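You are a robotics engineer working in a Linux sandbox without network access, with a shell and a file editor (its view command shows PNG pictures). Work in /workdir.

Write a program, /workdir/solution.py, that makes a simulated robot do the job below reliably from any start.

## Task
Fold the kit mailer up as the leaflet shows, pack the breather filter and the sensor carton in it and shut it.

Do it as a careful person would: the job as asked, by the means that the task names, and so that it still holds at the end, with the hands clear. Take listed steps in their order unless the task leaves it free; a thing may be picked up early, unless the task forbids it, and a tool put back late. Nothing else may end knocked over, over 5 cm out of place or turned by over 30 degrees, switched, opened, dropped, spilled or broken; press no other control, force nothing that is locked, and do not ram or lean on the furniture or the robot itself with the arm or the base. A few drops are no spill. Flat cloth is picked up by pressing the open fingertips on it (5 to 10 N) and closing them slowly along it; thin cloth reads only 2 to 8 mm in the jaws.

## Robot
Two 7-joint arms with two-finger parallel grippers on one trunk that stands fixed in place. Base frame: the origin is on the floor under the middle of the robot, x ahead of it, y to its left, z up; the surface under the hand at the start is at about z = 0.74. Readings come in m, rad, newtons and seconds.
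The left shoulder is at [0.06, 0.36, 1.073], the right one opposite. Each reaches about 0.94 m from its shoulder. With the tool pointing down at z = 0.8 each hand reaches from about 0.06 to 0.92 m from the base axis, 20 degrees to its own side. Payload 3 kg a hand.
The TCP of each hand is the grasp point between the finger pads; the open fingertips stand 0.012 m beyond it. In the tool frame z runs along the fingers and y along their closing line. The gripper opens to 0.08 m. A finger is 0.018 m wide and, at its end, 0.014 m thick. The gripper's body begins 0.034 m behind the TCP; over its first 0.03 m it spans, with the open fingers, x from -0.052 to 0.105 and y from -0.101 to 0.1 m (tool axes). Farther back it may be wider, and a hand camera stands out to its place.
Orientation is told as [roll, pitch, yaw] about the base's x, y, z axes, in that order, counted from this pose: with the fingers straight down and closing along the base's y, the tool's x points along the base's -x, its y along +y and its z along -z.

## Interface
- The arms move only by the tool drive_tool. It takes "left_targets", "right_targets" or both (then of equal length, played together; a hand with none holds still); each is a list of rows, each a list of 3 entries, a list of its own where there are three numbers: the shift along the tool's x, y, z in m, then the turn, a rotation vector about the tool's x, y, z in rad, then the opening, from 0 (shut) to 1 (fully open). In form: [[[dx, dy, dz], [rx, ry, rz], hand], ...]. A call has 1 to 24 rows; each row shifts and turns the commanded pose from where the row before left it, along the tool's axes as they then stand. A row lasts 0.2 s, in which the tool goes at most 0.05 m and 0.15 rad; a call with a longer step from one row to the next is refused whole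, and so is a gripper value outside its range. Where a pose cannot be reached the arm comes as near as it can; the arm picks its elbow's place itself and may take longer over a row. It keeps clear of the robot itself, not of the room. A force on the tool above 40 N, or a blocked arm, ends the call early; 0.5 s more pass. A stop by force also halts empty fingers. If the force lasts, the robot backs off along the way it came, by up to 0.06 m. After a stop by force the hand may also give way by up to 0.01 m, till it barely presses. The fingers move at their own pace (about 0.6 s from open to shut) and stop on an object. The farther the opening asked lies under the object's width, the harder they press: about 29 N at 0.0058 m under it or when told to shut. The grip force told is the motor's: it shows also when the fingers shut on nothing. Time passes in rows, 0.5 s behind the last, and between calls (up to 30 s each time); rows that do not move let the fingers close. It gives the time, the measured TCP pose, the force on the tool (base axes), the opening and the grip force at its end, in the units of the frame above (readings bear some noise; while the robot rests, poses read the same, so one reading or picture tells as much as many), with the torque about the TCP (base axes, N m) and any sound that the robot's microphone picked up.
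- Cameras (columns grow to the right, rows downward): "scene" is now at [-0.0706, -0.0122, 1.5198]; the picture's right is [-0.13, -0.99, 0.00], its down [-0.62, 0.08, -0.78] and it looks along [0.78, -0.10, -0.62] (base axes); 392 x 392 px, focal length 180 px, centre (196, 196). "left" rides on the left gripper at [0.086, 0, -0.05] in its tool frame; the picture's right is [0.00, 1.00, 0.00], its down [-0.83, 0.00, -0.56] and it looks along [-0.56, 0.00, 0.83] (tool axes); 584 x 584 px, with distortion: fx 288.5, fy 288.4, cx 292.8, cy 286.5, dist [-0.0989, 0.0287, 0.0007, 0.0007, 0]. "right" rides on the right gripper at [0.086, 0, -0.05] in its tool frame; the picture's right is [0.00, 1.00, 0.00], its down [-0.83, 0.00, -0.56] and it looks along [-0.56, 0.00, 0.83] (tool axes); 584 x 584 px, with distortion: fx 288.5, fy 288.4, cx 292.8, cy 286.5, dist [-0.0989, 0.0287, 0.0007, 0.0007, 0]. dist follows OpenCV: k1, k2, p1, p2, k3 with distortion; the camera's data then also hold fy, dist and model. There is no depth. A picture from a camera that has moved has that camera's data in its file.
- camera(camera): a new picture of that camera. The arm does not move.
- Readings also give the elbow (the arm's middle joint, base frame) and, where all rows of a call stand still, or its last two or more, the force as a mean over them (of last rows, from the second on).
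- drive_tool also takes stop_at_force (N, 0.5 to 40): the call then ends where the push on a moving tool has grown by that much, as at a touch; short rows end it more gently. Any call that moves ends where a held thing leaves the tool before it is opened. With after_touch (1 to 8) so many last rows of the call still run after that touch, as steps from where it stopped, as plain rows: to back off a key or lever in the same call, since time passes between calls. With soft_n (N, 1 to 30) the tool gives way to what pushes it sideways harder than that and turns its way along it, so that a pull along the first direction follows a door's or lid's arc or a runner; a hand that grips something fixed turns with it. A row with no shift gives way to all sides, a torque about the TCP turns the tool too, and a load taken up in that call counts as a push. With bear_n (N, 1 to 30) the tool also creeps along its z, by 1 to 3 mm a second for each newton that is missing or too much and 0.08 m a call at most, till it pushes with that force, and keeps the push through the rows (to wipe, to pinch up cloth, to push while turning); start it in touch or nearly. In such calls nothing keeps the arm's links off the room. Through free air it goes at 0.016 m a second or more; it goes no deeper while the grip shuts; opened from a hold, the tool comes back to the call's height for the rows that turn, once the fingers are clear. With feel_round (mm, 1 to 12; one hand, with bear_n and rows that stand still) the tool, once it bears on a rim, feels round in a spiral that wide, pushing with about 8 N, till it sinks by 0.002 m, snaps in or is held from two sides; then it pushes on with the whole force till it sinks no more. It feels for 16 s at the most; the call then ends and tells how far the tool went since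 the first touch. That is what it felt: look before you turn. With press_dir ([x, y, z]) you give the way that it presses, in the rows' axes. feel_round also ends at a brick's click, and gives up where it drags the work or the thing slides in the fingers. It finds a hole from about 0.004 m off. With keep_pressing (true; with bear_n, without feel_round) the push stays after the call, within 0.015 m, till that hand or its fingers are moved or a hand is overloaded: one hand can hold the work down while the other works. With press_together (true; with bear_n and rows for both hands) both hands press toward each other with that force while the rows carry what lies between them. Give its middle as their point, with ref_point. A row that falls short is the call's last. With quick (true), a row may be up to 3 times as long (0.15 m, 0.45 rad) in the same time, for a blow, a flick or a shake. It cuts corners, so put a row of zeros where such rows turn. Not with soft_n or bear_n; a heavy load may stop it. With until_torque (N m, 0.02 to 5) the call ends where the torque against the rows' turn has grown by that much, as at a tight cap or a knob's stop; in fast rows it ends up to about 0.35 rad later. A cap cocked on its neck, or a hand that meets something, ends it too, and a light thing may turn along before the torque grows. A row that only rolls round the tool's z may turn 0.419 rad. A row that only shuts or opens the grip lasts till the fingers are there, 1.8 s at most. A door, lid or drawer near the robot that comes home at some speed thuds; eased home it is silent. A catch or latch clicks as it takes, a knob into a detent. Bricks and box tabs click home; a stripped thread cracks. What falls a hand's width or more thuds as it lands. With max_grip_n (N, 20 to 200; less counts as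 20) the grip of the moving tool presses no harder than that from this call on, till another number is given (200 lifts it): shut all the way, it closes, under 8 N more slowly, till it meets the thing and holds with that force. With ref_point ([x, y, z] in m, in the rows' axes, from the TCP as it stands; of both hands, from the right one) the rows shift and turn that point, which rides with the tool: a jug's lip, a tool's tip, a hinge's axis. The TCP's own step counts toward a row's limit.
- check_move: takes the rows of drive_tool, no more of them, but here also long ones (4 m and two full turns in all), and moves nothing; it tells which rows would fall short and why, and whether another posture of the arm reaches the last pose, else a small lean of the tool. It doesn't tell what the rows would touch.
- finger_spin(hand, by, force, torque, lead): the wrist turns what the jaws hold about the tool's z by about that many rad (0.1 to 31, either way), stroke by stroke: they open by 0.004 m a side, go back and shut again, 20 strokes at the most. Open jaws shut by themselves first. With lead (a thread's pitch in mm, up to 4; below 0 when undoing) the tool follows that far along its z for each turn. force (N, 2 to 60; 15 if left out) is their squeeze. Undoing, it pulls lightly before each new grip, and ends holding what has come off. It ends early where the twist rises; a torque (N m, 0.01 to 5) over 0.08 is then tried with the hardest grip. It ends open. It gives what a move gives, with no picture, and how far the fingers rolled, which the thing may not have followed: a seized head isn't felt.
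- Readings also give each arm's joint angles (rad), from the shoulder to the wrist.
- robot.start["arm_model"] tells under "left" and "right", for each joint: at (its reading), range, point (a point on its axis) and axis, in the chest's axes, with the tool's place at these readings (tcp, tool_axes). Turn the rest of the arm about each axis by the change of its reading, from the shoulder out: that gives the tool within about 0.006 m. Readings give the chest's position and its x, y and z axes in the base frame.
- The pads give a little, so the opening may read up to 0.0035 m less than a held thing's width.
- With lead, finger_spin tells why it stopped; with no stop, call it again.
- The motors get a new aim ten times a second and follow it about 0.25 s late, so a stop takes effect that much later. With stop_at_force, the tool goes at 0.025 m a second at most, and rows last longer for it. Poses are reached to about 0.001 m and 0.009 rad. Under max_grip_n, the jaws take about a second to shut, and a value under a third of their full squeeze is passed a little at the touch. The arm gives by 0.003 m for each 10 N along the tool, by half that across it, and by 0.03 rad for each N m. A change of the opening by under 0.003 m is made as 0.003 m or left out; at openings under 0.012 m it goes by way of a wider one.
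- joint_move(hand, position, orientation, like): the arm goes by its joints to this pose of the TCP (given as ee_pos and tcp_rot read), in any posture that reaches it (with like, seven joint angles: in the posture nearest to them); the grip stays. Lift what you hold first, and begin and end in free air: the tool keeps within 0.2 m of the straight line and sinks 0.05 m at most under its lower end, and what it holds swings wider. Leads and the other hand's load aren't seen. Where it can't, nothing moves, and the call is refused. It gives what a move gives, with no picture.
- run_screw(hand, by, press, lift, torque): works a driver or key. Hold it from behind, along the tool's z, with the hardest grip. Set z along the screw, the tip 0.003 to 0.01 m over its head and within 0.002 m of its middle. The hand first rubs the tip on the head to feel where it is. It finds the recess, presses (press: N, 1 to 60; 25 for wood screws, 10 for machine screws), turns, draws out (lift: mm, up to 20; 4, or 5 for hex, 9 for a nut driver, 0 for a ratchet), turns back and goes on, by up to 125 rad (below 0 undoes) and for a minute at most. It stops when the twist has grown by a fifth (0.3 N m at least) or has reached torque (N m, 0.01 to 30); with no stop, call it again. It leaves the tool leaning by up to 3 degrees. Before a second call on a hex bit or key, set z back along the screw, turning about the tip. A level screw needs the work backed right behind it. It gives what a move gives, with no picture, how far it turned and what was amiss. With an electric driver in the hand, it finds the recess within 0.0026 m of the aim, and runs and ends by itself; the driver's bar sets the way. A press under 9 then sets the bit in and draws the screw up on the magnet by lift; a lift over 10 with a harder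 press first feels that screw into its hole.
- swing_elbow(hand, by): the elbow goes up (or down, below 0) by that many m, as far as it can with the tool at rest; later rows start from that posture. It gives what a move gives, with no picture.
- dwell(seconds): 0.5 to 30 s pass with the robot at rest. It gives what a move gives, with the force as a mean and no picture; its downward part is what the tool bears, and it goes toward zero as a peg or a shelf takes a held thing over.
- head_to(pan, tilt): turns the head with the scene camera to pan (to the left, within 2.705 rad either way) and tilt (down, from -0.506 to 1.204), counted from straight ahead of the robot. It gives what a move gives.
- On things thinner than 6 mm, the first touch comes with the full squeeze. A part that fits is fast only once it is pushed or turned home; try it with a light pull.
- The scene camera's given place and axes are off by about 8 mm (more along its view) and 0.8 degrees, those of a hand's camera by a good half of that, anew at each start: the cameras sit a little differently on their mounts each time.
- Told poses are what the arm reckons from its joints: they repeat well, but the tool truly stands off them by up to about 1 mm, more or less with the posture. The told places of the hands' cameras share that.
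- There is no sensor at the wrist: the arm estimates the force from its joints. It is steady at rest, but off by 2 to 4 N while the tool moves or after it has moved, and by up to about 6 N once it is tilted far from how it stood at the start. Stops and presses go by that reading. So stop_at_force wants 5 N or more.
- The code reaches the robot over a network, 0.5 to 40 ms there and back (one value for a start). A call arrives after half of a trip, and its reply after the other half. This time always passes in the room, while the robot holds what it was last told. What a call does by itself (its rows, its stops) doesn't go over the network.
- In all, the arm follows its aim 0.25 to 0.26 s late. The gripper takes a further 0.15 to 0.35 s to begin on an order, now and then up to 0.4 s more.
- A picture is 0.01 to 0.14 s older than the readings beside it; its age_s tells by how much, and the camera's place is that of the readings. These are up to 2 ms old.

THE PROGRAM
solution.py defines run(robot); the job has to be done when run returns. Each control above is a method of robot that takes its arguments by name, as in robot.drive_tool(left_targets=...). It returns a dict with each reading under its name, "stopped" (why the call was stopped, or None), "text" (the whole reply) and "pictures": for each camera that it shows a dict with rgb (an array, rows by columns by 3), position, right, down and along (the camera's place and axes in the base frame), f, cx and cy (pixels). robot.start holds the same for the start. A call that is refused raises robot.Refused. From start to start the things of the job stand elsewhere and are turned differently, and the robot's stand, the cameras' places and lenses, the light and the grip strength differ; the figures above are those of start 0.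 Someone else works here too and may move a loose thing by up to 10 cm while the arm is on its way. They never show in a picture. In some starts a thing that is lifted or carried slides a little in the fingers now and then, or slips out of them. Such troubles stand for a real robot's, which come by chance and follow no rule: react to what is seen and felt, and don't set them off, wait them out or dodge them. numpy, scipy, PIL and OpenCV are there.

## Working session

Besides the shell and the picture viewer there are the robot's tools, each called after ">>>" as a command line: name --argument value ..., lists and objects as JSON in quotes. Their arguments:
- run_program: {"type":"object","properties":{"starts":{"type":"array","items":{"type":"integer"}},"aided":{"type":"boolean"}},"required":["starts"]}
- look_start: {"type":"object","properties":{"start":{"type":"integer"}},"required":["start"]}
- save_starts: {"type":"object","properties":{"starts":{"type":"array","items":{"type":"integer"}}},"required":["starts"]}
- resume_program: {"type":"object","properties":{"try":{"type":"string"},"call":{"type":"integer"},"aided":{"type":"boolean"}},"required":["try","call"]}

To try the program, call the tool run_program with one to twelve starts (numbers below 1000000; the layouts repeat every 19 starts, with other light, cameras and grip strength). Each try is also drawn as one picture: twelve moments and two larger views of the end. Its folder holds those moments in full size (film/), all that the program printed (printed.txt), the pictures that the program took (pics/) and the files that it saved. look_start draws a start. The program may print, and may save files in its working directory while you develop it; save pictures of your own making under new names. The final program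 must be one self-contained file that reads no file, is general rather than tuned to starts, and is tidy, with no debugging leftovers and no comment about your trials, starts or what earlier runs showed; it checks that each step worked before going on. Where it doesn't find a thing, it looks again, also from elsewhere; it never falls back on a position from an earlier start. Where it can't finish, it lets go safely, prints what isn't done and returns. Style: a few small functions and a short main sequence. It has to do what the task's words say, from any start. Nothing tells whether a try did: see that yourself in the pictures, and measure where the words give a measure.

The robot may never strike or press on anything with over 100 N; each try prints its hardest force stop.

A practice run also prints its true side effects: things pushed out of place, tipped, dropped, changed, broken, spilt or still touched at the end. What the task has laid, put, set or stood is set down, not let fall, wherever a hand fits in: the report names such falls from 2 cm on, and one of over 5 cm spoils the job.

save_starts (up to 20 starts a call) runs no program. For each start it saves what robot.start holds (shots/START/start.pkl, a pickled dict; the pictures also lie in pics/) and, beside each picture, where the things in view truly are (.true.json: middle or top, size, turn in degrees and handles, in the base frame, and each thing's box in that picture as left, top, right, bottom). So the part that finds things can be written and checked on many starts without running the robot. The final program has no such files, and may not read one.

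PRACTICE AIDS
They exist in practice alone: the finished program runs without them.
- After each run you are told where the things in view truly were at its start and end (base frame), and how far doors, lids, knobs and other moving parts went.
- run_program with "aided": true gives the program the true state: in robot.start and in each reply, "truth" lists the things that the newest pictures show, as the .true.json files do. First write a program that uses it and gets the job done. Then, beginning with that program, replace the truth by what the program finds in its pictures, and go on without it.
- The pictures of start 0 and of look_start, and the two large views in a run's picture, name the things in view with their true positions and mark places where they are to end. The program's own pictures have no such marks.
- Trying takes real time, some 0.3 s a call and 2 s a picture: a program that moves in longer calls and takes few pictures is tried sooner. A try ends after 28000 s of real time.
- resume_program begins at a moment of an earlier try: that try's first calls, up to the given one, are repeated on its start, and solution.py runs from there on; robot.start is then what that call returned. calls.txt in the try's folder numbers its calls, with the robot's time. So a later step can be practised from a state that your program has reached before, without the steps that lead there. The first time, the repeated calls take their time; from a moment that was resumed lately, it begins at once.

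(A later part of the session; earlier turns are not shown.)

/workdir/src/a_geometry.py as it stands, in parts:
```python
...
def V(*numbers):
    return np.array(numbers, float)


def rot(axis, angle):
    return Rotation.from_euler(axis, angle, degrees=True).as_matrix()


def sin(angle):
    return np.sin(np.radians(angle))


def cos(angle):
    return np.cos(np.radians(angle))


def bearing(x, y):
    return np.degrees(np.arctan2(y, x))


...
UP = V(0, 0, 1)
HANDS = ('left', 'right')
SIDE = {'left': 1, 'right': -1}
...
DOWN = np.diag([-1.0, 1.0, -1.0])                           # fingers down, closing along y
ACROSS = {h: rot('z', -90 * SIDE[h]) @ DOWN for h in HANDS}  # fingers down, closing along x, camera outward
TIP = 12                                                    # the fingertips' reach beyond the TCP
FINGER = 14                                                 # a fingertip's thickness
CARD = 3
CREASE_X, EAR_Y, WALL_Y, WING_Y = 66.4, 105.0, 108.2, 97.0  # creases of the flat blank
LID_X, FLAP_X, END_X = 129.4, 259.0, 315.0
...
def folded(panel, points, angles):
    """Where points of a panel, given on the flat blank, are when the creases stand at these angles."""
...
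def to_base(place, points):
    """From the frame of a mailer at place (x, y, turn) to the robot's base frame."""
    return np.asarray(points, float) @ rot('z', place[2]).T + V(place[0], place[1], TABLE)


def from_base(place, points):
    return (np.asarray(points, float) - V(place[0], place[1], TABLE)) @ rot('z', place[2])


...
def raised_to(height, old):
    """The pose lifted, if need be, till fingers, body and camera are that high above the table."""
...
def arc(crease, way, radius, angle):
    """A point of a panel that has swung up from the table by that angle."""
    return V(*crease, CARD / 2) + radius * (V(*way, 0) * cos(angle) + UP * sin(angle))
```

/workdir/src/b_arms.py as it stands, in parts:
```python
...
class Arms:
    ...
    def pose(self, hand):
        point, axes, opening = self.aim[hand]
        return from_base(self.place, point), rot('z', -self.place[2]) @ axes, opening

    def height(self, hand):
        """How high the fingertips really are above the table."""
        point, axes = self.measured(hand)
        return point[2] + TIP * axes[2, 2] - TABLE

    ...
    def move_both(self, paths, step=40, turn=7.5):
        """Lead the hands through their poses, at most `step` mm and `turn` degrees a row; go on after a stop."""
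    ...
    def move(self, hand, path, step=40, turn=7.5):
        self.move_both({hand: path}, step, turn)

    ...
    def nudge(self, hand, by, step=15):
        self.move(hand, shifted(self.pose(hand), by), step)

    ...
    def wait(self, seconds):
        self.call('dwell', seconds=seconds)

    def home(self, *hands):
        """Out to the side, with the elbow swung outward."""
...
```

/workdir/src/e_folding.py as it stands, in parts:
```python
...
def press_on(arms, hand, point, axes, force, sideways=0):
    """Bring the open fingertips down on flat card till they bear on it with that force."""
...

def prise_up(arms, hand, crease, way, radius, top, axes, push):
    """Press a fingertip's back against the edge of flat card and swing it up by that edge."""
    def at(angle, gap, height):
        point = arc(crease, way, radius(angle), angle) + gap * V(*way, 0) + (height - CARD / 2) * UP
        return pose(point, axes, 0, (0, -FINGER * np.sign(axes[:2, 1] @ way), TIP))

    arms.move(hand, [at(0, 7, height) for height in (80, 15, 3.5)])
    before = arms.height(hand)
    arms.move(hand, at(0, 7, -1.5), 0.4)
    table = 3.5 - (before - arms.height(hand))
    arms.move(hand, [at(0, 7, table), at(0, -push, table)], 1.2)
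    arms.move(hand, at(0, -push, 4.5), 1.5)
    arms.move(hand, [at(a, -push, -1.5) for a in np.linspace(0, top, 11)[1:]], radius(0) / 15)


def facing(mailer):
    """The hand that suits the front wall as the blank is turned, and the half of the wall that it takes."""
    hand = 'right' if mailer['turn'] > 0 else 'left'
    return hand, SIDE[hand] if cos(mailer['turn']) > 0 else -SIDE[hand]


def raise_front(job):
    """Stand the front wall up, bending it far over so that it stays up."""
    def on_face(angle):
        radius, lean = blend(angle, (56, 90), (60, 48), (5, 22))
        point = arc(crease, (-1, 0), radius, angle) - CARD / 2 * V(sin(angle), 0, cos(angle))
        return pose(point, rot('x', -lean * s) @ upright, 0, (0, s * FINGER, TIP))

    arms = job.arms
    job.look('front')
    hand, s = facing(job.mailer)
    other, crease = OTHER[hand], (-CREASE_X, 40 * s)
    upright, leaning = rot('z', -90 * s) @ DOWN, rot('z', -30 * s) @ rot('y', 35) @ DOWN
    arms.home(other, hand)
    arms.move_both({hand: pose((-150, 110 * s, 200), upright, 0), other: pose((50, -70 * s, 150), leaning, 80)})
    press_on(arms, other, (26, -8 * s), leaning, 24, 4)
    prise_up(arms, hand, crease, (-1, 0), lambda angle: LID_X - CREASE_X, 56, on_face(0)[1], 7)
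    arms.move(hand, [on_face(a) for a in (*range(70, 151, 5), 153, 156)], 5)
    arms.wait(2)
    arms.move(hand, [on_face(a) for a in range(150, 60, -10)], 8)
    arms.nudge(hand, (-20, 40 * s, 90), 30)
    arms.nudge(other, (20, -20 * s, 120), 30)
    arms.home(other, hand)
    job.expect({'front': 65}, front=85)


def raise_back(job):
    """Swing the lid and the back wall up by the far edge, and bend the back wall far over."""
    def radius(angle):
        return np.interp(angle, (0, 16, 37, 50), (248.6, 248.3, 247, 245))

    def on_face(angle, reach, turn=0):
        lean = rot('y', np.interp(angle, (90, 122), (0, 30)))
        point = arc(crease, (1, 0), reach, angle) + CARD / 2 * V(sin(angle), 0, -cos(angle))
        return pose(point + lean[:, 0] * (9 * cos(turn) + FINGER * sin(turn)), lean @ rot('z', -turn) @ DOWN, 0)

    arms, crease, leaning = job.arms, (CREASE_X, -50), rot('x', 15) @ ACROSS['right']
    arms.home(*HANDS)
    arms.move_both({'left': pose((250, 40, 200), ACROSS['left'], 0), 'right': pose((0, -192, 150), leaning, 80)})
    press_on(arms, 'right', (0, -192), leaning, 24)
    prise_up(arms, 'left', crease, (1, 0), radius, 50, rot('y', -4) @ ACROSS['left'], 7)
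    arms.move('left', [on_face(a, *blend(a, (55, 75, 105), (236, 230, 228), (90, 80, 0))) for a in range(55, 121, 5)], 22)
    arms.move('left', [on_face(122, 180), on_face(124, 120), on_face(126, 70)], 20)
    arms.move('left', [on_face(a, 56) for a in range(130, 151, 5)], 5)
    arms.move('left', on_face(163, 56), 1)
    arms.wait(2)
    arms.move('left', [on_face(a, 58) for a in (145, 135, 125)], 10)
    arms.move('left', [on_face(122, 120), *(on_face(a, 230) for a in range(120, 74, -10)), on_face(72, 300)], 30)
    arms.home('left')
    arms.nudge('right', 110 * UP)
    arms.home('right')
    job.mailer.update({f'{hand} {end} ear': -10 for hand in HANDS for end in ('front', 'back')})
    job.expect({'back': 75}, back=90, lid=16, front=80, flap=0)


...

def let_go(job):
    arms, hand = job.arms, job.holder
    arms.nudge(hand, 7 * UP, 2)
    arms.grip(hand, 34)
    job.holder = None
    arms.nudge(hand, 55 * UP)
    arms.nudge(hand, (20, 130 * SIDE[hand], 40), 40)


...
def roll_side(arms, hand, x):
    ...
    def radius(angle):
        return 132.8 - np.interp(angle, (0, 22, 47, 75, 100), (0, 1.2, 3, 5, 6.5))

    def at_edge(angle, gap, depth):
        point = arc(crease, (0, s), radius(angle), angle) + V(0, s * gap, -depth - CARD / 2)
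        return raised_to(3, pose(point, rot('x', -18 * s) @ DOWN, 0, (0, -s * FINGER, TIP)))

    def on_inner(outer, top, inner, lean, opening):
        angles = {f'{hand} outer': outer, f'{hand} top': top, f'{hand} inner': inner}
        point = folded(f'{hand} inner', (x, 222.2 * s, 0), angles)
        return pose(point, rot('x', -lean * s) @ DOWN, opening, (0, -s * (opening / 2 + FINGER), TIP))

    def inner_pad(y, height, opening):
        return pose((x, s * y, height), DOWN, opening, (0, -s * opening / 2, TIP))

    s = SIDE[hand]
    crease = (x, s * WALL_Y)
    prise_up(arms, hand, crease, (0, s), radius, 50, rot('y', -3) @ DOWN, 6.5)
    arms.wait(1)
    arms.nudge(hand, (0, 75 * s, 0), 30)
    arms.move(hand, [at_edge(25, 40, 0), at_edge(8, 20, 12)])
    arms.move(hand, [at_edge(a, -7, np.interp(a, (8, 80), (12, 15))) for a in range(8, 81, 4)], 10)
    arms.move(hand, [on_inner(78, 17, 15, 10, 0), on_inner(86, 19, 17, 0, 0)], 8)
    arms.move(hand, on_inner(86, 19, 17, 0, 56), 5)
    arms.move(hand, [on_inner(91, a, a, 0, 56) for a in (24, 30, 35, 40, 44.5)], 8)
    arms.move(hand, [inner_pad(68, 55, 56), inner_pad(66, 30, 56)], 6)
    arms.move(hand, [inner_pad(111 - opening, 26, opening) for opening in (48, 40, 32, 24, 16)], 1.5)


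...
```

```bash
cd /workdir && cat dev/steps_062.py
```

```text
SIDE = {'left': 1, 'right': -1}
OUT = {'left': L0, 'right': R0}
OTHER = {'left': 'right', 'right': 'left'}

def hold(b, h, x, y, R, g, force=18, zc=3.0, side=(0, 0)):
    """press with the lowest corner of the fingers"""
    low = min((R @ V(sx * 9, sy * (g / 2 + 14), 0))[2] for sx in (-1, 1) for sy in (-1, 1))
    b.path(**{h: [P((x, y, 70), R, g), P((x, y, zc + 18 - low), R)]})
    b.path(step=5, **{h: P((x, y, zc + 4 - low), R)})
    f0 = b.force(h)
    b.path(step=1.2, **{h: P((x, y, zc - low - 0.3 * force), R)})
    for _ in range(2):
        e = b.force(h) - f0 - V(*side, force)
        b.path(step=3, **{h: b.shift(h, np.clip(e * V(.35, .35, .33), -4, 4))})
    b.show('hold', [h])

def lift_off(b, h, dz=60):
    b.path(step=15, **{h: b.shift(h, (0, 0, dz))})

def arc(hinge, out, r, a):
    return V(*hinge, 1.5) + V(*out, 0) * r * cosd(a) + UP * r * sind(a)

def face(R, way, g=0):
    """the fingertips' edge that leads when the hand moves that way"""
    w = R.T @ way
    return V(9 * np.sign(w[0]), 0, 12) if abs(w[0]) > abs(w[1]) else V(0, (14 + g / 2) * np.sign(w[1]), 12)

def edge_lift(b, h, R, hinge, out, r, top, push):
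    o3 = V(*out, 0); tip = face(R, -o3)
    at = lambda a, d, z: P(arc(hinge, out, r, a) + o3 * d + UP * (z - 1.5), R, 0, tip)
    b.path(**{h: [at(0, 7, 60), at(0, 7, 15), at(0, 7, 4)]})
    f0 = b.force(h)
    b.path(step=0.7, **{h: at(0, 7, -2)})
    z = -1.5
    d = -push
    b.path(step=2, **{h: [at(0, 7, z), at(0, d, z)]}); b.show('in', [h])
    b.path(step=1.5, **{h: at(0, d, z + 6)}); b.show(f'z{z:.1f}', [h])
    a0 = np.degrees(6 / r)
    A = np.linspace(a0, top, 16)
    b.path(step=r / 15, **{h: [at(a, d, z) for a in A[:6]]}); b.show('up', [h])
    b.path(step=r / 15, **{h: [at(a, d, z) for a in A[6:]]}); b.show('up', [h])
    b.path(**{h: b.shift(h, o3 * (0.3 * r + 25) + UP * 10)}); b.show('free', [h])

def catch(b, h, R, hinge, out, r, a0=10, depth=20):
    """raise a flap that rests above a0 with the outer pad, and pinch it"""
    o3 = V(*out, 0); s = np.sign(R[:, 1] @ o3)
    pad = lambda p, g: P(p, R, g, (0, s * g / 2, 12))
    start = arc(hinge, out, r + 8, 0)
    b.path(**{h: [pad(start + UP * 70, 50), pad(start + UP * 8, 50)]})
    b.path(step=3, **{h: pad(start + UP * 2, 50)})
    pts = []
    for a in np.arange(a0, 90.1, 5):
        k = max(0, a - 55) / 35
        p = arc(hinge, out, r - 0.5, a) + o3 * 1.5 * sind(a) - UP * (9 + k * (depth - 9))
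        pts.append(pad(p, 50 - 40 * k))
    for i in range(0, len(pts), 6):
        b.path(step=8, **{h: pts[i:i + 6]}); b.show('up', [h])
    b.path(step=3, **{h: P(arc(hinge, out, r - depth, 90), R, 0)})
    b.grip(h, 0); b.show('pinched'); log(b.last[h + '_gripper_width'], b.last[h + '_gripper_force'])
    if b.last[h + '_gripper_width'] < 0.001: raise Stop

def overfold_front(b, h, y):
    R = OUT[h]; s = np.sign(R[0, 1])
    b.grip(h, 30)
    pad = lambda a, g=30: P(arc((-66.4, y), (-1, 0), 48, a) + 1.5 * V(-sind(a), 0, -cosd(a)), R, g, (0, -s * g / 2, 12))
    b.path(step=6, **{h: [pad(a) for a in range(90, 151, 5)]}); b.show('over')
    b.wait(1)
    b.path(step=6, **{h: [pad(a) for a in (153, 156)]}); b.show('over')
    b.wait(4); b.show('over')
    b.path(step=10, **{h: [pad(a) for a in range(150, 70, -10)]}); lift_off(b, h, 80); b.show('free')

def prise(b, h, R, hinge, out, rn, top, push):
    o3 = V(*out, 0); tip = face(R, -o3)
    at = lambda a, d, z: P(arc(hinge, out, rn(a), a) + o3 * d + UP * (z - 1.5), R, 0, tip)
    b.path(**{h: [at(0, 7, 80), at(0, 7, 15), at(0, 7, 3)]}); b.show('near')
    b.path(step=0.3, **{h: at(0, 7, -1.5)}); b.show('table')
    b.path(step=1, **{h: [at(0, 7, -0.3), at(0, -push, -0.3)]}); b.show('in')
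    b.path(step=1.5, **{h: at(0, -push, 4.5)})
    A = np.linspace(0, top, 11)[1:]
    for i in (0, 5):
        b.path(step=rn(0) / 15, **{h: [at(a, -push, -1.5) for a in A[i:i + 5]]}); b.show('up')
    b.wait(1)
    b.path(**{h: at(top, 30 + rn(0) * (1 - cosd(top)), 0)}); b.show('free')

def raise_back(b, h, y, top=163):
    hinge = (66.4, y); tip = V(9, 0, 12)
    rn = lambda a: np.interp(a, [0, 16, 37, 50, 63, 77, 90], [249.1, 248.5, 247, 245, 242.5, 240, 238])
    prise(b, h, Ry(-4) @ OUT[h], hinge, (1, 0), rn, 35, 7)
    R = lambda a: Ry(np.interp(a, [25, 60, 90, 122], [-4, 0, 0, 30])) @ DOWN
    edge = lambda a: above(P(arc(hinge, (1, 0), rn(a) + 2, a) - UP * np.interp(a, [8, 12, 30, 45, 90], [24, 24, 18, 12, 10]), R(a), 0, tip), 2)
    on = lambda a, r: P(arc(hinge, (1, 0), r, a) + 1.5 * V(sind(a), 0, -cosd(a)), R(a), 0, tip)
    p, R0_, _ = edge(5)
    b.path(**{h: [(p + V(12, 0, 100), R0_, 0), (p + V(12, 0, 5), R0_, 0)]}); b.path(step=4, **{h: [(p + V(12, 0, 0), R0_, 0), (p - V(4, 0, 0), R0_, 0)]})
    b.warn = False
    for a0 in (10, 35, 60):
        b.path(step=20, **{h: [edge(a) for a in range(a0, a0 + 26, 5)]}); b.show('up')
    b.path(step=25, **{h: [on(a, 236) for a in range(95, 121, 5)]}); b.show('120')
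    b.path(step=20, **{h: [on(122, 180), on(124, 120), on(126, 70)]}); b.show('slid')
    b.path(step=5, **{h: [on(a, 56) for a in range(130, 151, 5)]}); b.show('over')
    for a in np.linspace(154, top, 3):
        b.path(step=2, **{h: on(a, 56)}); b.wait(1); b.show('over')
    b.wait(2); b.show('over')
    b.path(step=10, **{h: [on(a, 58) for a in (145, 135, 125)]})
    b.path(step=30, **{h: [on(122, 120), on(120, 235)] + [on(a, 235) for a in range(110, 74, -10)] + [on(72, 300)]}); b.show('free')
    b.warn = True

def fold_ear(b, h, back, top=166):
    s = SIDE[h]; k = 1 if back else -1
    def at(e, dz=0):
        d, n = V(-k * sind(e), s * cosd(e), 0), V(k * cosd(e), s * sind(e), 0)
        R = Rx(-s * 15) @ DOWN
        if back:
            turn, tx, ty = (np.interp(e, [25, 45, 65, 90, 130], v) for v in ([0, 45, 90, 90, 90], [30, 30, 20, 15, 8], [0, 12, 22, 22, 15]))
            R = Rx(-s * tx) @ Ry(-ty) @ Rz(s * turn) @ OUT[h]
        reach = 1.5 + 9 * abs(R[:, 0] @ n) + 14 * abs(R[:, 1] @ n)
        rho = np.interp(e, [30, 90], [48, 42])
        lean = np.interp(e, [100, 160], [0, 8]) if back else 0
        return P(V(k * 66.4 + lean, s * 105, np.interp(e, [-10, 40, 90, 130], [22, 30, 36, 38]) + dz) + rho * d + reach * n, R, 0)
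    e0 = -38
    p, R, _ = at(e0)
    b.path(**{h: [(p + V(0, s * 50, 75), R, 0), (p, R, 0)]})
    b.warn = False
    b.path(step=10, **{h: [at(e) for e in np.arange(e0, 27, 8)]}); b.show('ear26')
    b.path(step=10, **{h: [at(e) for e in np.arange(34, 91, 8)]}); b.show('ear90')
    b.path(step=8, **{h: [at(e) for e in np.linspace(95, top, 10)]}); b.show('ear'); b.wait(1.5)
    b.path(step=15, **{h: [at(e) for e in np.linspace(top, 70, 6)] + [at(70, 50)]}); b.show('ear free')
    b.warn = True

def pinch_front(b, h, y, press=6, to=None):
    R = Rx(-SIDE[h] * 15) @ OUT[h]
    b.path(**{h: [P((-76, SIDE[h] * 190, 130), R, 60), P((-76, y, 100), R, 60), P((-76, y, 43), R, 60)]})
    b.path(step=3, **{h: P((-66.4, y, 43), R, 20)}); b.grip(h, 0); b.show('pinched', [h]); log(b.last[h + '_gripper_width'])
    if to:
        grip = b.cmd(h); b.path(step=2, **{h: b.shift(h, (0, 0, 2))}); b.frame(*to)
        b.path(step=12, turn=0.05, **{h: (grip[0] + V(0, 0, 2), grip[1], 0)}); b.show('carried'); press += 2
    b.path(step=1, **{h: b.shift(h, (0, 0, -press))}); b.show('down', [h])

def let_go(b, h, press=6):
    b.path(step=2, **{h: b.shift(h, (0, 0, press))}); b.grip(h, 30); lift_off(b, h, 50)
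    b.path(**{h: b.shift(h, (-20, SIDE[h] * 150, 40))})

def right_back(b, h):
    s = SIDE[h]; R = OUT[h]; at = lambda x, z=160: P((x, s * 138, z), R, 0)
    b.path(**{h: [P((40, s * 240, 200), R, 0), at(175, 215), at(175)]})
    b.warn = False
    b.path(step=10, **{h: at(50)}); b.show('pushed')
    b.path(**{h: [at(110), at(110, 215), P((0, s * 240, 200), R, 0)]}); b.show('free')
    b.warn = True

def roll_side(b, h, x=-35, r=132.8, start=0):
    c0 = b.clicks; s = SIDE[h]; n = h[0]; out = (0, s); o3 = V(0, s, 0); hinge = (x, s * 108.2)
    rn = lambda a: r - np.interp(a, [0, 22, 47, 75, 100], [0, 1.2, 3, 5, 6.5])
    lead = lambda p, R, g=0: P(p, R, g, face(R, -o3, g))
    at = lambda a, d, z, R=DOWN: lead(arc(hinge, out, rn(a), a) + o3 * d + UP * (z - 1.5), R)
    if start == 0: prise(b, h, DOWN, hinge, out, rn, 50, 6)
    RL = Rx(-s * 18) @ DOWN
    b.path(**{h: [at(25, 40, 0, RL), above(at(8, 20, -12, RL), 4)]}); b.show('free')
    b.warn = False
    for A in (range(8, 41, 4), range(45, 81, 5)):
        b.path(step=10, **{h: [above(at(a, -7, -np.interp(a, [8, 60, 80], [12, 14, 15]), RL), 3) for a in A]}); b.show('up')
    def on(a, t, i, u, lean, g, pad=False):
        p = placed(n + 'iw', (x, s * (178.2 + u), 0), {n + 'ow': a, n + 'wt': t, n + 'iw': i})
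        R = Rx(-s * lean) @ DOWN
        return P(p, R, g, (0, -s * (g / 2 + (0 if pad else 14)), 12))
    b.path(step=8, **{h: [on(78, 17, 15, 45, 10, 0), on(86, 19, 17, 44, 0, 0)]}); b.show('vertical')
    b.path(step=5, **{h: on(86, 19, 17, 44, 0, 56)}); b.show('open')
    b.path(step=8, **{h: [on(91, t, t, 44, 0, 56) for t in (24, 30, 35, 40, 44.5)]}); b.show('level')
    pad = lambda y, z, g: P((x, s * y, z), DOWN, g, (0, -s * g / 2, 12))
    b.path(step=6, **{h: [pad(68, 55, 56), pad(66, 30, 56)]}); b.show('down')
    b.path(step=1.5, **{h: [pad(111 - g, 26, g) for g in (48, 40, 32, 24, 16)]}); b.show('g16')
    b.path(step=3, **{h: P((x, s * 104.7, 26), DOWN, 0)}); b.wait(0.5); b.show('g0'); log(b.last[h + '_gripper_width'], b.last[h + '_gripper_force'])
    tw = lambda t: P((x, s * 104.7, 29), Ry(t) @ DOWN, 0, (0, 0, 3))
    b.path(step=2, **{h: tw(0)})
    for _ in range(3):
        if b.clicks - c0 >= 2: break
        b.path(turn=0.035, **{h: [tw(4), tw(-4), tw(0)]}); b.show('twisted')
    b.grip(h, 26); b.path(step=1, **{h: P((x, s * 104.7, 14), DOWN, 26)}); b.show('pressed')
    b.path(step=3, **{h: P((x, s * 104.7, 24), DOWN, 40)}); lift_off(b, h, 70); b.show('free')
    b.warn = True

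def set_back(b, h, a=78, lean=24):
    s = SIDE[h]
    at = lambda a, t, g, dz=0: P((66.4 + 30 * cosd(a) - 45 * sind(a), s * 105, 1.5 + 30 * sind(a) + 45 * cosd(a) + dz), Ry(t) @ DOWN, g)
    b.warn = False
    b.path(**{h: [P((-10, s * 150, 110), DOWN, 44), P((0, s * 105, 80), DOWN, 44), at(a, -6, 44, 10), at(a, -6, 44)]})
    b.grip(h, 0); b.show('ear pinched'); log(b.last[h + '_gripper_width'])
    b.path(step=4, **{h: [at((a + 90) / 2, 0, 0), at(90, 0, 0, -3)]}); b.show('pulled')
    for t in (lean / 2, lean):
        b.path(turn=0.05, **{h: at(90, t, 0, -3)}); b.show('leaned')
    b.wait(1)
    b.path(turn=0.05, **{h: at(90, 0, 0, -3)}); b.show('upright'); b.grip(h, 30); lift_off(b, h, 70); b.show('free')
    b.warn = True

def home(b, h, R=DOWN, sw=50):
    p = V(520, SIDE[h] * 400, TABLE + 230)
    b.path(**{h: (b.B.T @ (p - b.o), b.B.T @ R, None)})
    q, e = ik(h, p, R, sw)
    r = b.call('joint_move', hand=h, position=(p / 1e3).tolist(), orientation=Rot.from_matrix(R @ DOWN.T).as_euler('xyz').tolist(), like=q.tolist())
    b.show('home', [h])

def lid_back(b, h, y=0):
    at = lambda x, z=232: P((x, y, z), DOWN, 0)
    b.warn = False
    b.path(**{h: [at(100, 290), at(-50, 290), at(-50)]})
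    b.path(step=10, **{h: at(80)}); b.show('lid pushed')
    b.path(**{h: [at(30), at(30, 290)]}); b.show('free')
    b.warn = True

def pack(b, h, c, yaw, width, z, y):
    s = SIDE[h]; R = Rz((yaw + 90) % 180 - 90) @ DOWN
    b.path(**{h: [P((c[0], s * 300, 120), R, 80), P((*c, 70), R, 80)]})
    b.path(step=10, **{h: P((*c, z), R, 80)})
    b.grip(h, width - 3, max_grip_n=20); b.show('grasped'); log(b.last[h + '_gripper_width'], b.last[h + '_gripper_force'])
    b.path(step=25, **{h: [P((*c, 60), R), P((c[0], s * 290, 80), R), P((-10, s * 290, 110), DOWN), P((-10, y, 110), DOWN), P((0, y, 90), DOWN), P((0, y, z + 12), DOWN)]})
    b.path(step=1.5, **{h: P((0, y, z + 3.5), DOWN)}); b.show('set')
    b.grip(h, width + 12, max_grip_n=200); b.path(**{h: [P((0, y, 110), DOWN), P((-40, s * 300, 150), DOWN)]}); b.show('free')

def pinch_flap(b, h, lid=-2, press=8):
    s = SIDE[h]; R = Rx(-s * 18) @ OUT[h]
    c = placed('tf', (259 + 22, s * 60), {'bw': 89, 'lid': lid}); c0 = placed('tf', (259 + 22, s * 60), {'bw': 89, 'lid': 0})
    b.path(**{h: [P((c[0] - 30, s * 230, 280), R, 70), P(c + V(0, s * 25, 70), R, 70), P(c, R, 70)]})
    b.grip(h, 0); b.show('flap pinched'); log(b.last[h + '_gripper_width'])
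    b.path(step=3, **{h: [P(c0, R), P(c0 - UP * press, R)]}); b.show('down')

def fold_wing(b, h, top=170):
    s = SIDE[h]
    def at(e, dz=0):
        d, n = V(-sind(e), s * cosd(e), 0), V(cosd(e), s * sind(e), 0)
        turn, tx, ty = (np.interp(e, [25, 45, 65, 90, 130], v) for v in ([0, 30, 70, 90, 90], [20, 20, 20, 15, 10], [0, 5, 15, 20, 15]))
        R = Rx(-s * tx) @ Ry(-ty) @ Rz(s * turn) @ OUT[h]
        reach = 1.5 + 9 * abs(R[:, 0] @ n) + 14 * abs(R[:, 1] @ n)
        return P(V(68.5, s * 97, 150 + dz) + 40 * d + reach * n, R, 0)
    p, R, _ = at(-25)
    b.path(**{h: [(p + V(-40, s * 110, 30), R, 0), (p + V(0, s * 60, 20), R, 0), (p, R, 0)]})
    b.warn = False
    b.path(step=10, **{h: [at(e) for e in np.arange(-25, 27, 8)]}); b.show('wing26')
    b.path(step=10, **{h: [at(e) for e in np.arange(34, 91, 8)]}); b.show('wing90')
    b.path(step=8, **{h: [at(e) for e in np.linspace(95, top, 10)]}); b.show('wing')
    for e in (176, 182):
        b.path(step=2, **{h: at(e)}); b.show('wing')
    b.wait(2)
    b.path(step=15, **{h: [at(e) for e in np.linspace(top, 70, 6)]}); b.path(**{h: b.shift(h, (-20, s * 80, 40))}); b.show('wing free')
    b.warn = True

def crease_flap(b, h, top=105, back=-40):
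    s = SIDE[h]; R = Rx(-s * 18) @ OUT[h]
    at = lambda l, a, g=0: P(placed('tf', (281, s * 60), {'bw': 90, 'lid': l, 'tf': a}), Ry(-l - a) @ R, g)
    b.warn = False
    for F in (np.linspace(0, .5, 6), np.linspace(.6, 1, 5)):
        b.path(step=15, turn=0.08, **{h: [at(back * min(1, 1.5 * f), top * f) for f in F]}); b.show('flap')
    b.wait(1)
    b.path(step=15, turn=0.1, **{h: [at(back * (1 - f), top + f * (50 - top)) for f in np.linspace(.2, 1, 5)]}); b.show('flap back')
    b.grip(h, 30); p, R, g = b.cmd(h)
    b.path(**{h: [(p - R[:, 2] * 50, R, g), P((-40, s * 230, 260), Rx(-s * 35) @ OUT[h], 0)]}); b.show('free')
    b.warn = True

def wings_in(b, end=52):
    def at(h, l, e, off=0, dz=0):
        s = SIDE[h]; R = Rx(-s * 35) @ OUT[h]
        p = placed(h[0] + 'lw', (222, s * 135, 0), {'bw': 90, 'lid': l, h[0] + 'lw': e})
        return P(p + V(0, s * off, dz), R, 0, face(R, V(0, -s, 0)))
    both = lambda L: {h: [at(h, *a) for a in L] for h in SIDE}
    b.path(**both([(0, 70, 90, 50), (0, 70, 35)])); b.warn = False
    b.path(step=5, **both([(0, 70, 5), (0, 100)])); b.show('wings held')
    for L in ((4, 8, 12, 16), (20, 25, 30, 35), np.linspace(40, end, 4)):
        b.path(step=7, **both([(l, 100, 0, -2) for l in L])); b.show('lid')
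    b.path(**both([(end, 90, 25), (end, 90, 80, 60)])); b.show('free')
    b.warn = True

def straddle(h, y, l, a, r, q, gap=0):
    """one fingertip on the flap, r from its crease, the other on the lid, q from it"""
    A = {'bw': 90, 'lid': l, 'tf': a}
    F, Q = placed('tf', (259 + r, y, 0), A), placed('lid', (259 - q, y, -gap), A)
    g = np.linalg.norm(Q - F)
    return P((F + Q) / 2, Ry(np.degrees(np.arctan2(F[2] - Q[2], Q[0] - F[0]))) @ OUT[h], g)

def close_lid(b, h, y, l0=-8, a0=54, fold=128):
    s = SIDE[h]; k = np.sign(OUT[h][0, 1])
    def tip(a, dz=0):
        p = placed('tf', (315.5, y, 0), {'bw': 90, 'lid': l0, 'tf': a})
        return P(p + UP * dz, Ry(-l0) @ OUT[h], 54, (0, -k * (27 + 10), 12))
    b.path(**{h: [P((0, s * 200, 300), OUT[h], 54), tip(a0, 50), tip(a0, 8)]})
    b.warn = False
    b.path(step=4, **{h: [tip(a) for a in np.linspace(a0, 90, 5)]}); b.show('flap 90')
    b.path(step=4, turn=0.08, **{h: [straddle(h, y, l0, *v) for v in ((100, 46, 12, 3), (110, 45, 22, 1.5), (120, 43, 33), (fold, 42, 42))]}); b.show('flap folded')
    for L in np.split(np.linspace(l0, 68, 17)[1:], 4):
        b.path(step=8, turn=0.06, **{h: [straddle(h, y, l, fold, 42, 42) for l in L]}); b.show(f'lid {L[-1]:.0f}')
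    b.snap('scene')
    b.path(step=4, turn=0.06, **{h: [straddle(h, y, *v) for v in ((69, 120, 36, 45), (71, 112, 29, 49), (73, 104, 21, 54), (74, 92, 12, 58))]}); b.show('let in')
    on = lambda l, t, g, dz=0: P(placed('lid', (259 - 58, y, 0), {'bw': 90, 'lid': l}) + UP * dz, Ry(t) @ OUT[h], g, (0, k * g / 2, 12))
    b.path(step=4, turn=0.06, **{h: [on(74, 10, 72), on(74, 18, 72)]}); b.show('turned')
    b.path(step=3, turn=0.06, **{h: [on(78, 14, 60), on(84, 8, 52), on(90, 0, 48)]}); b.show('shut')
    for dz in (-2, -4, -6):
        b.path(step=1, **{h: on(90, 0, 48, dz)}); b.show('pressed')
    b.path(step=3, **{h: on(90, 0, 48, 15)}); b.show('eased')
    lift_off(b, h, 100); b.show('free')
    b.warn = True
```

View /workdir/start0/pics/000_scene.png

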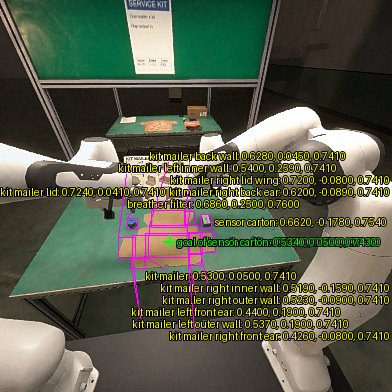

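```bash
cd /workdir && ls runs | tail -30; ls runs/072_start0 | head -50; cat runs/072_start0/log.txt | grep -v " items \|press_on\|home:\|views_from" | cut -c1-220 | tail -40
```

```text
051_start0
052_start0
053_start0
054_start0
055_start0
056_start0
057_start0
058_start0
059_start0
060_start0
061_start0
062_start0
064_start10
064_start13
064_start21
064_start7
065_start0
066_start0
067_start0
068_start0
069_start0
070_start0
071_start0
072_start0
072_start10
072_start13
072_start7
073_start13
073_start7
074_start0
calls.txt
film
film.png
item011_left_408.pkl
item011_left_594.pkl
item011_right_407.pkl
item011_right_593.pkl
item013_right_661.pkl
item015_right_577.pkl
item024_left_683.pkl
item026_left_602.pkl
log.txt
look037.pkl
look064.pkl
look082.pkl
look118.pkl
pics
printed.txt
solution.py
state0.pkl
state1.pkl
state2.pkl
state3.pkl
state4.pkl
state5.pkl
== 0 find the blank call 0 t=0
== 1 stand the carton aside call 11 t=19 edge 355 err [1.  0.5 0. ]
== 2 stand the filter aside call 22 t=44
== 3 raise the front wall call 33 t=63
  37 LOOK [530.3  50.   -2.9] err [0.7 0.  0.1] front=-0(0) n=716 1s
  50 prise_up:637 @[531.6  49.4  -3.3] l[-140.   56.    1.] F[-12.   3.   2.]
  52 prise_up:639 front=55 l[-111.   55.   52.] F[-10.   5.   6.]
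  53 raise_front:664 lfe=-17 rfe=-17 front=143 l[-39.  53.  29.] F[-3. -1. 15.]
  55 raise_front:666 lfe=-9 rfe=-9 front=80 l[-103.   54.   53.] F[ 1. -1. -0.]
  64 LOOK [532.5  48.9  -3.8] err [ 0.4 -0.  -0.2] front=81(80) n=660 1s
== 4 lay the blank square call 64 t=124
  67 take_hold:719 front=90 l[-67.  60.  43.] F[ 1. -0.  1.]
  70 slide_to:749 @[430.2  79.2   0. ] l[-175.   79.   44.] F[ 0. -0. -0.]
  73 let_go:729 front=80 l[-67.  60.  42.] F[ 0. -0. -0.]
  82 LOOK [431.   79.7  -0. ] err [ 0.4 -0.3 -0.2] lid=0(0) n=520 1s
== 5 raise the back wall call 82 t=152
  95 prise_up:637 @[427.6  80.    0.8] l[326. -46.   3.] F[10.  4.  0.]
  97 prise_up:639 back=13 lid=28 flap=6 l[276. -49. 142.] F[ 4. -0.  0.]
  99 raise_back:695 back=-1 lid=7 flap=1 l[350. -49. 142.] F[ 0.  0. -1.]
  118 LOOK [428.5  79.7   0.6] err [0.7 0.3 0.1] back=2(-0) lid=5(8) front=79(80) flap=2(1) n=499 2s
PRINT raise the back wall: the back crease stands at 2 degrees
  118 WITHDRAW
```

```bash
cd /workdir && python3 - <<'EOF'
import re
p='src/e_folding.py'; s=open(p).read()
old=s[s.index('def prise_up('):s.index('def facing(')]
new='''def far_edge(crease, way, radius, axes):
    """Poses for the back of a shut fingertip at a panel's far edge: `gap` off it, and `depth` below it."""
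    def at(angle, gap, depth):
        point = arc(crease, way, radius(angle), angle) + gap * V(*way, 0) - (depth + CARD / 2) * UP
        return pose(point, axes, 0, (0, -FINGER * np.sign(axes[:2, 1] @ way), TIP))

    return at


def prise_up(arms, hand, edge, top, push):
    """Press the fingertip against the edge of flat card, just over the table, and swing it up by that edge."""
    arms.move(hand, [edge(0, 7, -height) for height in (80, 15, 3.5)])
    before = arms.height(hand)
    arms.move(hand, edge(0, 7, 1.2), 0.4)
    hover = 3.5 - (before - arms.height(hand)) + 0.7
    arms.move(hand, [edge(0, 7, -hover), edge(0, -push, -hover)], 1.2)
    arms.move(hand, edge(0, -push, -4.5), 1.5)
    arms.move(hand, [edge(angle, -push, 1.5) for angle in np.linspace(0, top, 21)[2:]])


'''
s=s.replace(old,new)
s=s.replace("prise_up(arms, hand, crease, (-1, 0), lambda angle: LID_X - CREASE_X, 56, on_face(0)[1], 7)",
 "prise_up(arms, hand, far_edge(crease, (-1, 0), lambda angle: LID_X - CREASE_X, on_face(0)[1]), 56, 7)")
old=s[s.index("    prise_up(arms, 'left', crease, (1, 0), radius, 50"):s.index("    arms.move('left', [on_face(122, 180)")]
new='''    edge = far_edge(crease, (1, 0), radius, rot('y', -4) @ ACROSS['left'])
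    prise_up(arms, 'left', edge, 30, 7)
    arms.move('left', [edge(25, 45, 0), edge(4, 12, 12)], 25)
    arms.move('left', edge(4, -7, 12), 4)
    arms.move('left', [edge(a, -7, np.interp(a, (20, 50), (12, 15))) for a in range(6, 51, 2)])
    arms.move('left', [on_face(a, 229, np.interp(a, (55, 75, 105), (90, 80, 0))) for a in range(55, 121, 5)], 22)
'''
s=s.replace(old,new)
old=s[s.index("    def at_edge(angle, gap, depth):"):s.index("    def on_inner(")]
s=s.replace(old,'')
old=s[s.index("    prise_up(arms, hand, crease, (0, s), radius, 50"):s.index("    arms.move(hand, [on_inner(78, 17")]
new='''    prise_up(arms, hand, far_edge(crease, (0, s), radius, rot('y', -3) @ DOWN), 50, 6.5)
    arms.wait(1)
    arms.nudge(hand, (0, 75 * s, 0), 30)
    edge = far_edge(crease, (0, s), radius, rot('x', -18 * s) @ DOWN)
    arms.move(hand, [edge(25, 40, 0), raised_to(3, edge(8, 20, 12))])
    arms.move(hand, [raised_to(3, edge(a, -7, np.interp(a, (8, 80), (12, 15)))) for a in range(8, 81, 4)], 10)
'''
s=s.replace(old,new)
s=s.replace('''    arms.nudge(hand, 55 * UP)
    arms.nudge(hand, (20, 130 * SIDE[hand], 40), 40)
''','''    arms.nudge(hand, 60 * UP)
    arms.move(hand, aside(arms, hand))
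''')
s=s.replace('''def let_go(job):''','''def aside(arms, hand):
    """The hand's pose moved up and out to its own side, not too near its shoulder."""
    point, axes, opening = arms.pose(hand)
    x, y, z = to_base(arms.place, point)
    return from_base(arms.place, (max(x + 20, 430), y + 130 * SIDE[hand], z + 40)), axes, opening


def let_go(job):''')
open(p,'w').write(s)
EOF
./mk2 from=072_start0:5 last=6 v=back
```

```text
resume at call 82
```

>>> resume_program --try "072_start0" --call 82 --aided true

```text
start 0: the program ran to its end; ended at 229 s after 36 calls; force stops 1, the hardest at 43 N; side effects: none; picture: runs/075_start0/film.png
truly, at the start (base frame, m): kit mailer middle [0.53, 0.05, 0.741], turned -93.0 degrees; breather filter middle [0.686, 0.25, 0.76], turned 163.0 degrees; kit mailer inside top [0.534, 0.05, 0.743], turned -93.0 degrees; sensor carton middle [0.662, -0.178, 0.754], turned 0.0 degrees; kit mailer right back ear middle [0.62, -0.089, 0.741], turned to 0.0 degrees (shut 90.0, open 0.0); kit mailer right inner wall middle [0.519, -0.159, 0.741], turned to 0.0 degrees (shut 90.0, open 0.0); kit mailer right wall top middle [0.521, -0.124, 0.741], turned to 0.0 degrees (shut 90.0, open 0.0); kit mailer right lid wing middle [0.72, -0.08, 0.741], turned to 0.0 degrees (shut 90.0, open 0.0); kit mailer right outer wall middle [0.523, -0.09, 0.741], turned to 0.0 degrees (shut 90.0, open 0.0); kit mailer left front ear middle [0.44, 0.19, 0.741], turned to -0.0 degrees (shut 90.0, open 0.0); kit mailer left outer wall middle [0.537, 0.19, 0.741], turned to 0.0 degrees (shut 90.0, open 0.0); kit mailer left wall top middle [0.538, 0.225, 0.741], turned to 0.0 degrees (shut 90.0, open 0.0); kit mailer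 left inner wall middle [0.54, 0.259, 0.741], turned to 0.0 degrees (shut 90.0, open 0.0); kit mailer back wall middle [0.628, 0.045, 0.741], turned to -0.0 degrees (shut 90.0, open 0.0); kit mailer right front ear middle [0.426, -0.08, 0.741], turned to -0.0 degrees (shut 90.0, open 0.0); kit mailer lid middle [0.724, 0.041, 0.741], turned to -0.0 degrees (shut 90.0, open 0.0)
truly, at the end (base frame, m): kit mailer middle [0.464, 0.079, 0.741], turned -92.0 degrees; breather filter middle [0.587, 0.43, 0.76], turned 163.0 degrees; kit mailer inside top [0.468, 0.079, 0.743], turned -92.0 degrees; sensor carton middle [0.588, -0.43, 0.754], turned 0.0 degrees; kit mailer tuck flap middle [0.51, 0.077, 0.913], turned to -15.2 degrees (shut 90.0, open 0.0); kit mailer right lid wing middle [0.548, -0.044, 0.833], turned to -6.3 degrees (shut 90.0, open 0.0); kit mailer left lid wing middle [0.555, 0.196, 0.833], turned to -6.3 degrees (shut 90.0, open 0.0); kit mailer lid middle [0.551, 0.076, 0.831], turned to 89.0 degrees (shut 90.0, open 0.0); kit mailer left front ear middle [0.385, 0.216, 0.767], turned to -5.7 degrees (shut 90.0, open 0.0); kit mailer right front ear middle [0.378, -0.054, 0.767], turned to -5.7 degrees (shut 90.0, open 0.0); kit mailer right back ear middle [0.553, -0.059, 0.757], turned to -1.1 degrees (shut 90.0, open 0.0); kit mailer right wall top middle [0.459, -0.096, 0.742], turned to -0.1 degrees (shut 90.0, open 0.0); kit mailer left wall top middle [0.469, 0.253, 0.742], turned to 0.0 degrees (shut 90.0, open 0.0); kit mailer left inner wall middle [0.47, 0.288, 0.742], turned to 0.0 degrees (shut 90.0, open 0.0); kit mailer right inner wall middle [0.458, -0.13, 0.742], turned to 0.1 degrees (shut 90.0, open 0.0); kit mailer left back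 ear middle [0.56, 0.211, 0.758], turned to 0.0 degrees (shut 90.0, open 0.0)
truly, parts that move: kit mailer right back ear turns from 90 (shut) to 0 (open) degrees: 0 at the start, -1.1 to 0.5 on the way, -1.1 at the end; kit mailer right inner wall turns from 90 (shut) to 0 (open) degrees: 0 at the start, 0 to 0.8 on the way, 0.1 at the end; kit mailer right wall top turns from 90 (shut) to 0 (open) degrees: 0 at the start, -0.3 to 0.4 on the way, -0.1 at the end; kit mailer right lid wing turns from 90 (shut) to 0 (open) degrees: 0 at the start, -18.8 to 0 on the way, -6.3 at the end; kit mailer right outer wall turns from 90 (shut) to 0 (open) degrees: 0 at the start, -1.2 to 0.9 on the way, 0 at the end; kit mailer left front ear turns from 90 (shut) to 0 (open) degrees: -0 at the start, -24.5 to -0 on the way, -5.7 at the end; kit mailer left outer wall turns from 90 (shut) to 0 (open) degrees: 0 at the start, 0 to 0.1 on the way, 0.1 at the end; kit mailer left wall top turns from 90 (shut) to 0 (open) degrees: 0 at the start, 0 to 0 on the way, 0 at the end
raise the back wall: the back crease stands at 35 degrees
```

```bash
cd /workdir && ./lg 1 220 | grep -v " items \|home:\|views_from"
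```

```text
runs/075_start0
== 5 raise the back wall call 82 t=152
  86 raise_back:690 l[250.  40. 199.] F[-0. -1. -0.] r[   0. -192.  150.] F[-1. -1.  1.]
  87 press_on:619 r[   0. -191.   24.] F[0. 0. 1.]
  88 press_on:620 r[   1. -192.    8.] F[-2. -0.  1.]
  89 press_on:622 r[   1. -192.    5.] F[ 1. -1.  7.]
  90 press_on:624 r[   1. -192.    5.] F[-3. -4. 19.]
  91 press_on:624 r[   1. -192.    5.] F[-3. -2. 25.]
  92 press_on:624 r[   1. -192.    5.] F[-2.  1. 27.]
  93 prise_up:638 l[336. -50.   4.] F[-1.  0. -1.]
  94 prise_up:640 l[336. -50.   1.] F[-2.  2.  2.]
  95 prise_up:642 @[428.3  80.    0.9] l[326. -47.   4.] F[11.  3. -1.]
  96 prise_up:643 l[326. -47.   7.] F[10.  3. -0.]
  97 prise_up:644 back=10 lid=24 flap=6 l[290. -49. 124.] F[6. 1. 2.]
  98 raise_back:694 back=-1 lid=4 flap=0 l[340. -50.   7.] F[ 0.  0. -0.] NEAR l.body/flap -23
  99 raise_back:695 l[325. -48.   8.] F[10.  1.  0.]
  100 raise_back:696 back=13 lid=46 flap=5 @[426.2  79.8   1.1] l[231. -50. 174.] F[ 1.  1. -1.]
  101 raise_back:697 back=68 lid=65 l[-39. -50. 196.] F[ 2. -0.  0.]
  102 raise_back:698 back=29 lid=138 flap=1 l[ 33. -51.  56.] F[-6.  1. 11.] NEAR l.body/rw -6 NEAR l.cam/flap -11
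  103 raise_back:699 rw=-13 back=57 rfe=-4 lid=142 lw=-13 front=44 flap=-24 @[441.3  79.3  -2.2] l[ 25. -52.  34.] F[-8. -1. 25.]
  104 ! raise_back:700 stopped in row 13 (left hand): the force on the tool passed its limit at 43 N (the readings are from after the stop); the commanded pose is now the me
  104 raise_back:700 rw=-18 lw=-18 front=48 flap=-19 @[465.2  79.4  -1.5] l[ 21. -54.  27.] F[-1. -2.  3.]
  105 raise_back:700 back=60 flap=-35 l[ 20. -51.  18.] F[-5. -3. 13.] r[   3. -193.    4.] F[ 3.  1. 21.]
  107 raise_back:702 back=43 front=63 flap=-17 l[ 41. -50.  45.] F[-3. -1.  3.]
  108 raise_back:703 rw=-6 back=32 lid=89 lw=-6 l[170. -50. 286.] F[-0. -0. -0.]
  111 raise_back:705 r[   1. -194.  106.] F[-1.  1.  0.]
  117 LOOK [464.   78.8  -1.7] err [-0.  -0.2  0.3] back=35(32) lid=73(89) front=69(63) flap=8(-15) n=567 2s
PRINT raise the back wall: the back crease stands at 35 degrees
  117 WITHDRAW
```

```bash
cd /workdir && ls runs/062_start0; for r in runs/0{2,3,4,5}*_start0; do if grep -q "^.*slid" $r/log.txt 2>/dev/null; then echo $r; fi; done
```

```text
calls.txt
film
film.png
log.txt
pics
printed.txt
solution.py
runs/034_start0
runs/036_start0
runs/037_start0
runs/046_start0
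```

```bash
cd /workdir && grep -B14 -A10 "slid" runs/046_start0/log.txt | cut -c1-230 | head -40; echo; grep -B9 -A1 "slid" runs/037_start0/log.txt | cut -c1-230 | head -40
```

```text
3/80s front out fw=72 lfe=-17 rfe=-17 | [1. 0. 2.] 0 t0 | l [-72.   59.5 103.9] F[ 0. -1. -1.] 
7/89s in fw=73 | [-1. -0.  2.] 0 t0 | l [328.  -46.6   1.9] F[ 9.  2. -0.] 
9/92s up bw=9 fw=75 lid=11 tf=3 | [-2. -0.  2.] 0 t0 | l [315.  -47.   77.5] F[ 8.  3. -1.] 
10/93s up bw=14 lid=27 tf=6 | [-2. -0.  3.] 0 t1 | l [278.3 -48.4 142.4] F[3. 1. 1.] 
   ! left hand out of reach, approached as far as the arm can: row 3 (row 3: the arm is stretched; short by 0.007 m and 0.0 rad)
12/96s free fw=76 lid=7 rfe=-16 | [-2. -0.  3.] 0 t0 | l [351.5 -48.8 143.9] F[ 1. -0. -1.] 
15/104s up bw=15 lid=26 tf=3 | [-4. -0.  2.] 2 t0 | l [273.  -49.  129.6] F[ 2.  1. -1.] 
16/107s up bw=34 lid=35 | [-4. -0.  2.] 2 t0 | l [191.4 -49.5 202.9] F[ 2.  0. -1.] 
17/110s up bw=56 lid=39 | [-4. -0.  2.] 2 t0 | l [ 89.3 -49.9 231.6] F[ 2. -1. -0.] 
18/113s 120 bw=93 lfe=-16 lid=36 | [-4. -0.  2.] 2 t0 | l [-48.4 -50.5 201.9] F[ 1. -1. -1.] 
19/115s slid bw=124 lid=24 | [-4. -0.  1.] 2 t0 | l [ 29.3 -50.6  55.8] F[-3. -2.  5.] 
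20/117s over bw=141 lbe=-6 lid=19 rbe=-6 | [-4. -0.  1.] 2 t0 | l [ 27.9 -50.5  34.3] F[ 7.  0. 19.] 
22/120s over bw=147 lbe=-24 lid=16 rbe=-24 | [-4. -0.  1.] 2 t0 | l [ 24.3 -50.8  29.5] F[ 4. -1. 16.] 
24/122s over bw=150 lbe=-35 lid=11 rbe=-35 | [-4. -0.  1.] 2 t0 | l [ 22.5 -50.9  26.8] F[ 4. -0. 20.] 
26/125s over bw=154 lbe=-49 lid=5 rbe=-49 | [-4. -0.  1.] 2 t0 | l [ 21.2 -50.7  24.5] F[ 2.  2. 25.] 
27/127s over lbe=-51 rbe=-50 | [-4. -0.  1.] 2 t0 | l [ 21.3 -50.7  24.5] F[ 1.  2. 25.] 
29/133s free bw=95 fw=74 lbe=-25 lid=16 rbe=-24 rfe=-16 | [-4. -0.  2.] 2 t0 | l [162.7 -49.4 286.7] F[ 0.  0. -1.] 
located [444.7  54. ] 0.3
   near l.body/llw -12@1 l.body/lid -15@1 l.body/tf -11@1
   near l.body/lid -6@0 l.body/llw -7@0
   near l.body/lid -6@0 l.body/llw -7@0

11/96s in  | [-2. -0.  3.] 0 t0 | l [327.6 -48.6   1.5] F[10. -0.  2.]
12/97s z-1.5  | [-3. -0.  3.] 2 t0 | l [326.9 -47.5   5.2] F[8. 2. 0.]
13/99s up bw=7 lid=17 | [-3. -0.  2.] 2 t0 | l [310.6 -49.7  80.4] F[ 2.  1. -1.]
14/102s up bw=5 lid=6 | [-3. -0.  2.] 2 t0 | l [217.5 -49.9 202.6] F[ 0.  1. -1.]
15/103s free bw=5 fw=88 lid=6 rfe=-17 | [-3. -0.  2.] 2 t0 | l [317.  -49.3 213.1] F[ 0. -0. -0.]
18/108s up bw=22 lid=21 tf=2 | [-3. -0.  2.] 2 t0 | l [267.4 -50.  148. ] F[ 2. -0. -0.]
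19/110s up bw=41 lid=29 tf=4 | [-3. -0.  2.] 2 t0 | l [181.8 -50.4 214.8] F[ 2. -1. -0.]
20/112s up bw=66 | [-3. -0.  2.] 2 t0 | l [ 76.9 -50.3 237.7] F[ 2.  0. -1.]
21/114s 120 bw=99 lfe=-17 lid=27 | [-3. -0.  2.] 2 t0 | l [-42.3 -50.9 202.7] F[ 1. -2. -1.]
22/116s slid bw=122 lid=15 | [-3. -0.  1.] 2 t0 | l [ 36.7 -50.8  54.1] F[ 0. -0.  4.]
23/118s over bw=140 lbe=-5 lid=13 rbe=-5 | [-3. -0.  1.] 2 t0 | l [ 32.2 -50.5  32.9] F[ 5. -1. 15.]
```

```bash
cd /workdir && python3 - <<'EOF'
p='src/e_folding.py'; s=open(p).read()
old=s[s.index('def far_edge('):s.index('def prise_up(')]
new='''def far_edge(crease, way, radius, axes):
    """Poses for the side of the shut fingertips at a panel's far edge: `gap` off it, and `depth` below it."""
    def at(angle, gap, depth):
        point = arc(crease, way, radius(angle), angle) + gap * V(*way, 0) - (depth + CARD / 2) * UP
        return pose(point, axes, 0, (*(-np.round(way @ axes[:2, :2]) * (9, FINGER)), TIP))

    return at


'''
s=s.replace(old,new)
old=s[s.index('def raise_back('):s.index("    arms.move('left', [on_face(122, 180)")]
new='''def lid_edge(angles):
    """How far the flap's far edge is from the back wall's foot, and at what angle."""
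    x, _, z = folded('flap', (END_X, 0, CARD / 2), angles) - (CREASE_X, 0, CARD / 2)
    return np.hypot(x, z), bearing(x, z)


def raise_back(job):
    """Swing the lid and the back wall up by the far edge, and bend the back wall far over."""
    def on_face(angle, reach):
        point = arc((CREASE_X, -50), (1, 0), reach, angle) + CARD / 2 * V(sin(angle), 0, -cos(angle))
        return pose(point, rot('y', np.interp(angle, (90, 122), (0, 30))) @ DOWN, 0, (9, 0, TIP))

    arms, mailer, leaning = job.arms, job.mailer, rot('x', 15) @ ACROSS['right']
    arms.home(*HANDS)
    arms.move_both({'left': pose((250, 40, 280), ACROSS['left'], 0), 'right': pose((0, -192, 150), leaning, 80)})
    press_on(arms, 'right', (0, -192), leaning, 24)
    if lid_edge(mailer)[1] < 6:
        edge = far_edge((LID_X, -50), (1, 0), lambda angle: END_X - LID_X, rot('y', -4) @ ACROSS['left'])
        prise_up(arms, 'left', edge, 32, 7)
        arms.move('left', [edge(24, -4, 1.5), edge(16, -2, 1.5), edge(14, 14, -10)], 15)
        mailer.update(back=0, lid=11, flap=0)
    radius, start = lid_edge({'lid': mailer['lid'] + 21})[0], lid_edge(mailer)[1]
    edge = far_edge((CREASE_X, -50), (1, 0), lambda angle: radius, DOWN)
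    arms.move('left', [edge(start, 24, -35), edge(start, 24, 24)])
    arms.move('left', edge(start, 0, 24), 5)
    arms.move('left', [edge(a, 0, 24) for a in np.arange(start, 90, 3.5)])
    arms.move('left', [on_face(a, radius - 22) for a in range(95, 121, 5)], 22)
'''
s=s.replace(old,new)
s=s.replace("*(on_face(a, 230) for a in range(120, 74, -10))","*(on_face(a, 220) for a in range(120, 74, -10))")
s=s.replace("""    job.mailer.update({f'{hand} {end} ear': -10 for hand""","""    mailer.update({f'{hand} {end} ear': -10 for hand""")
open(p,'w').write(s)
EOF
./mk2 from=072_start0:5 last=8 v=back
```

```text
resume at call 82
```

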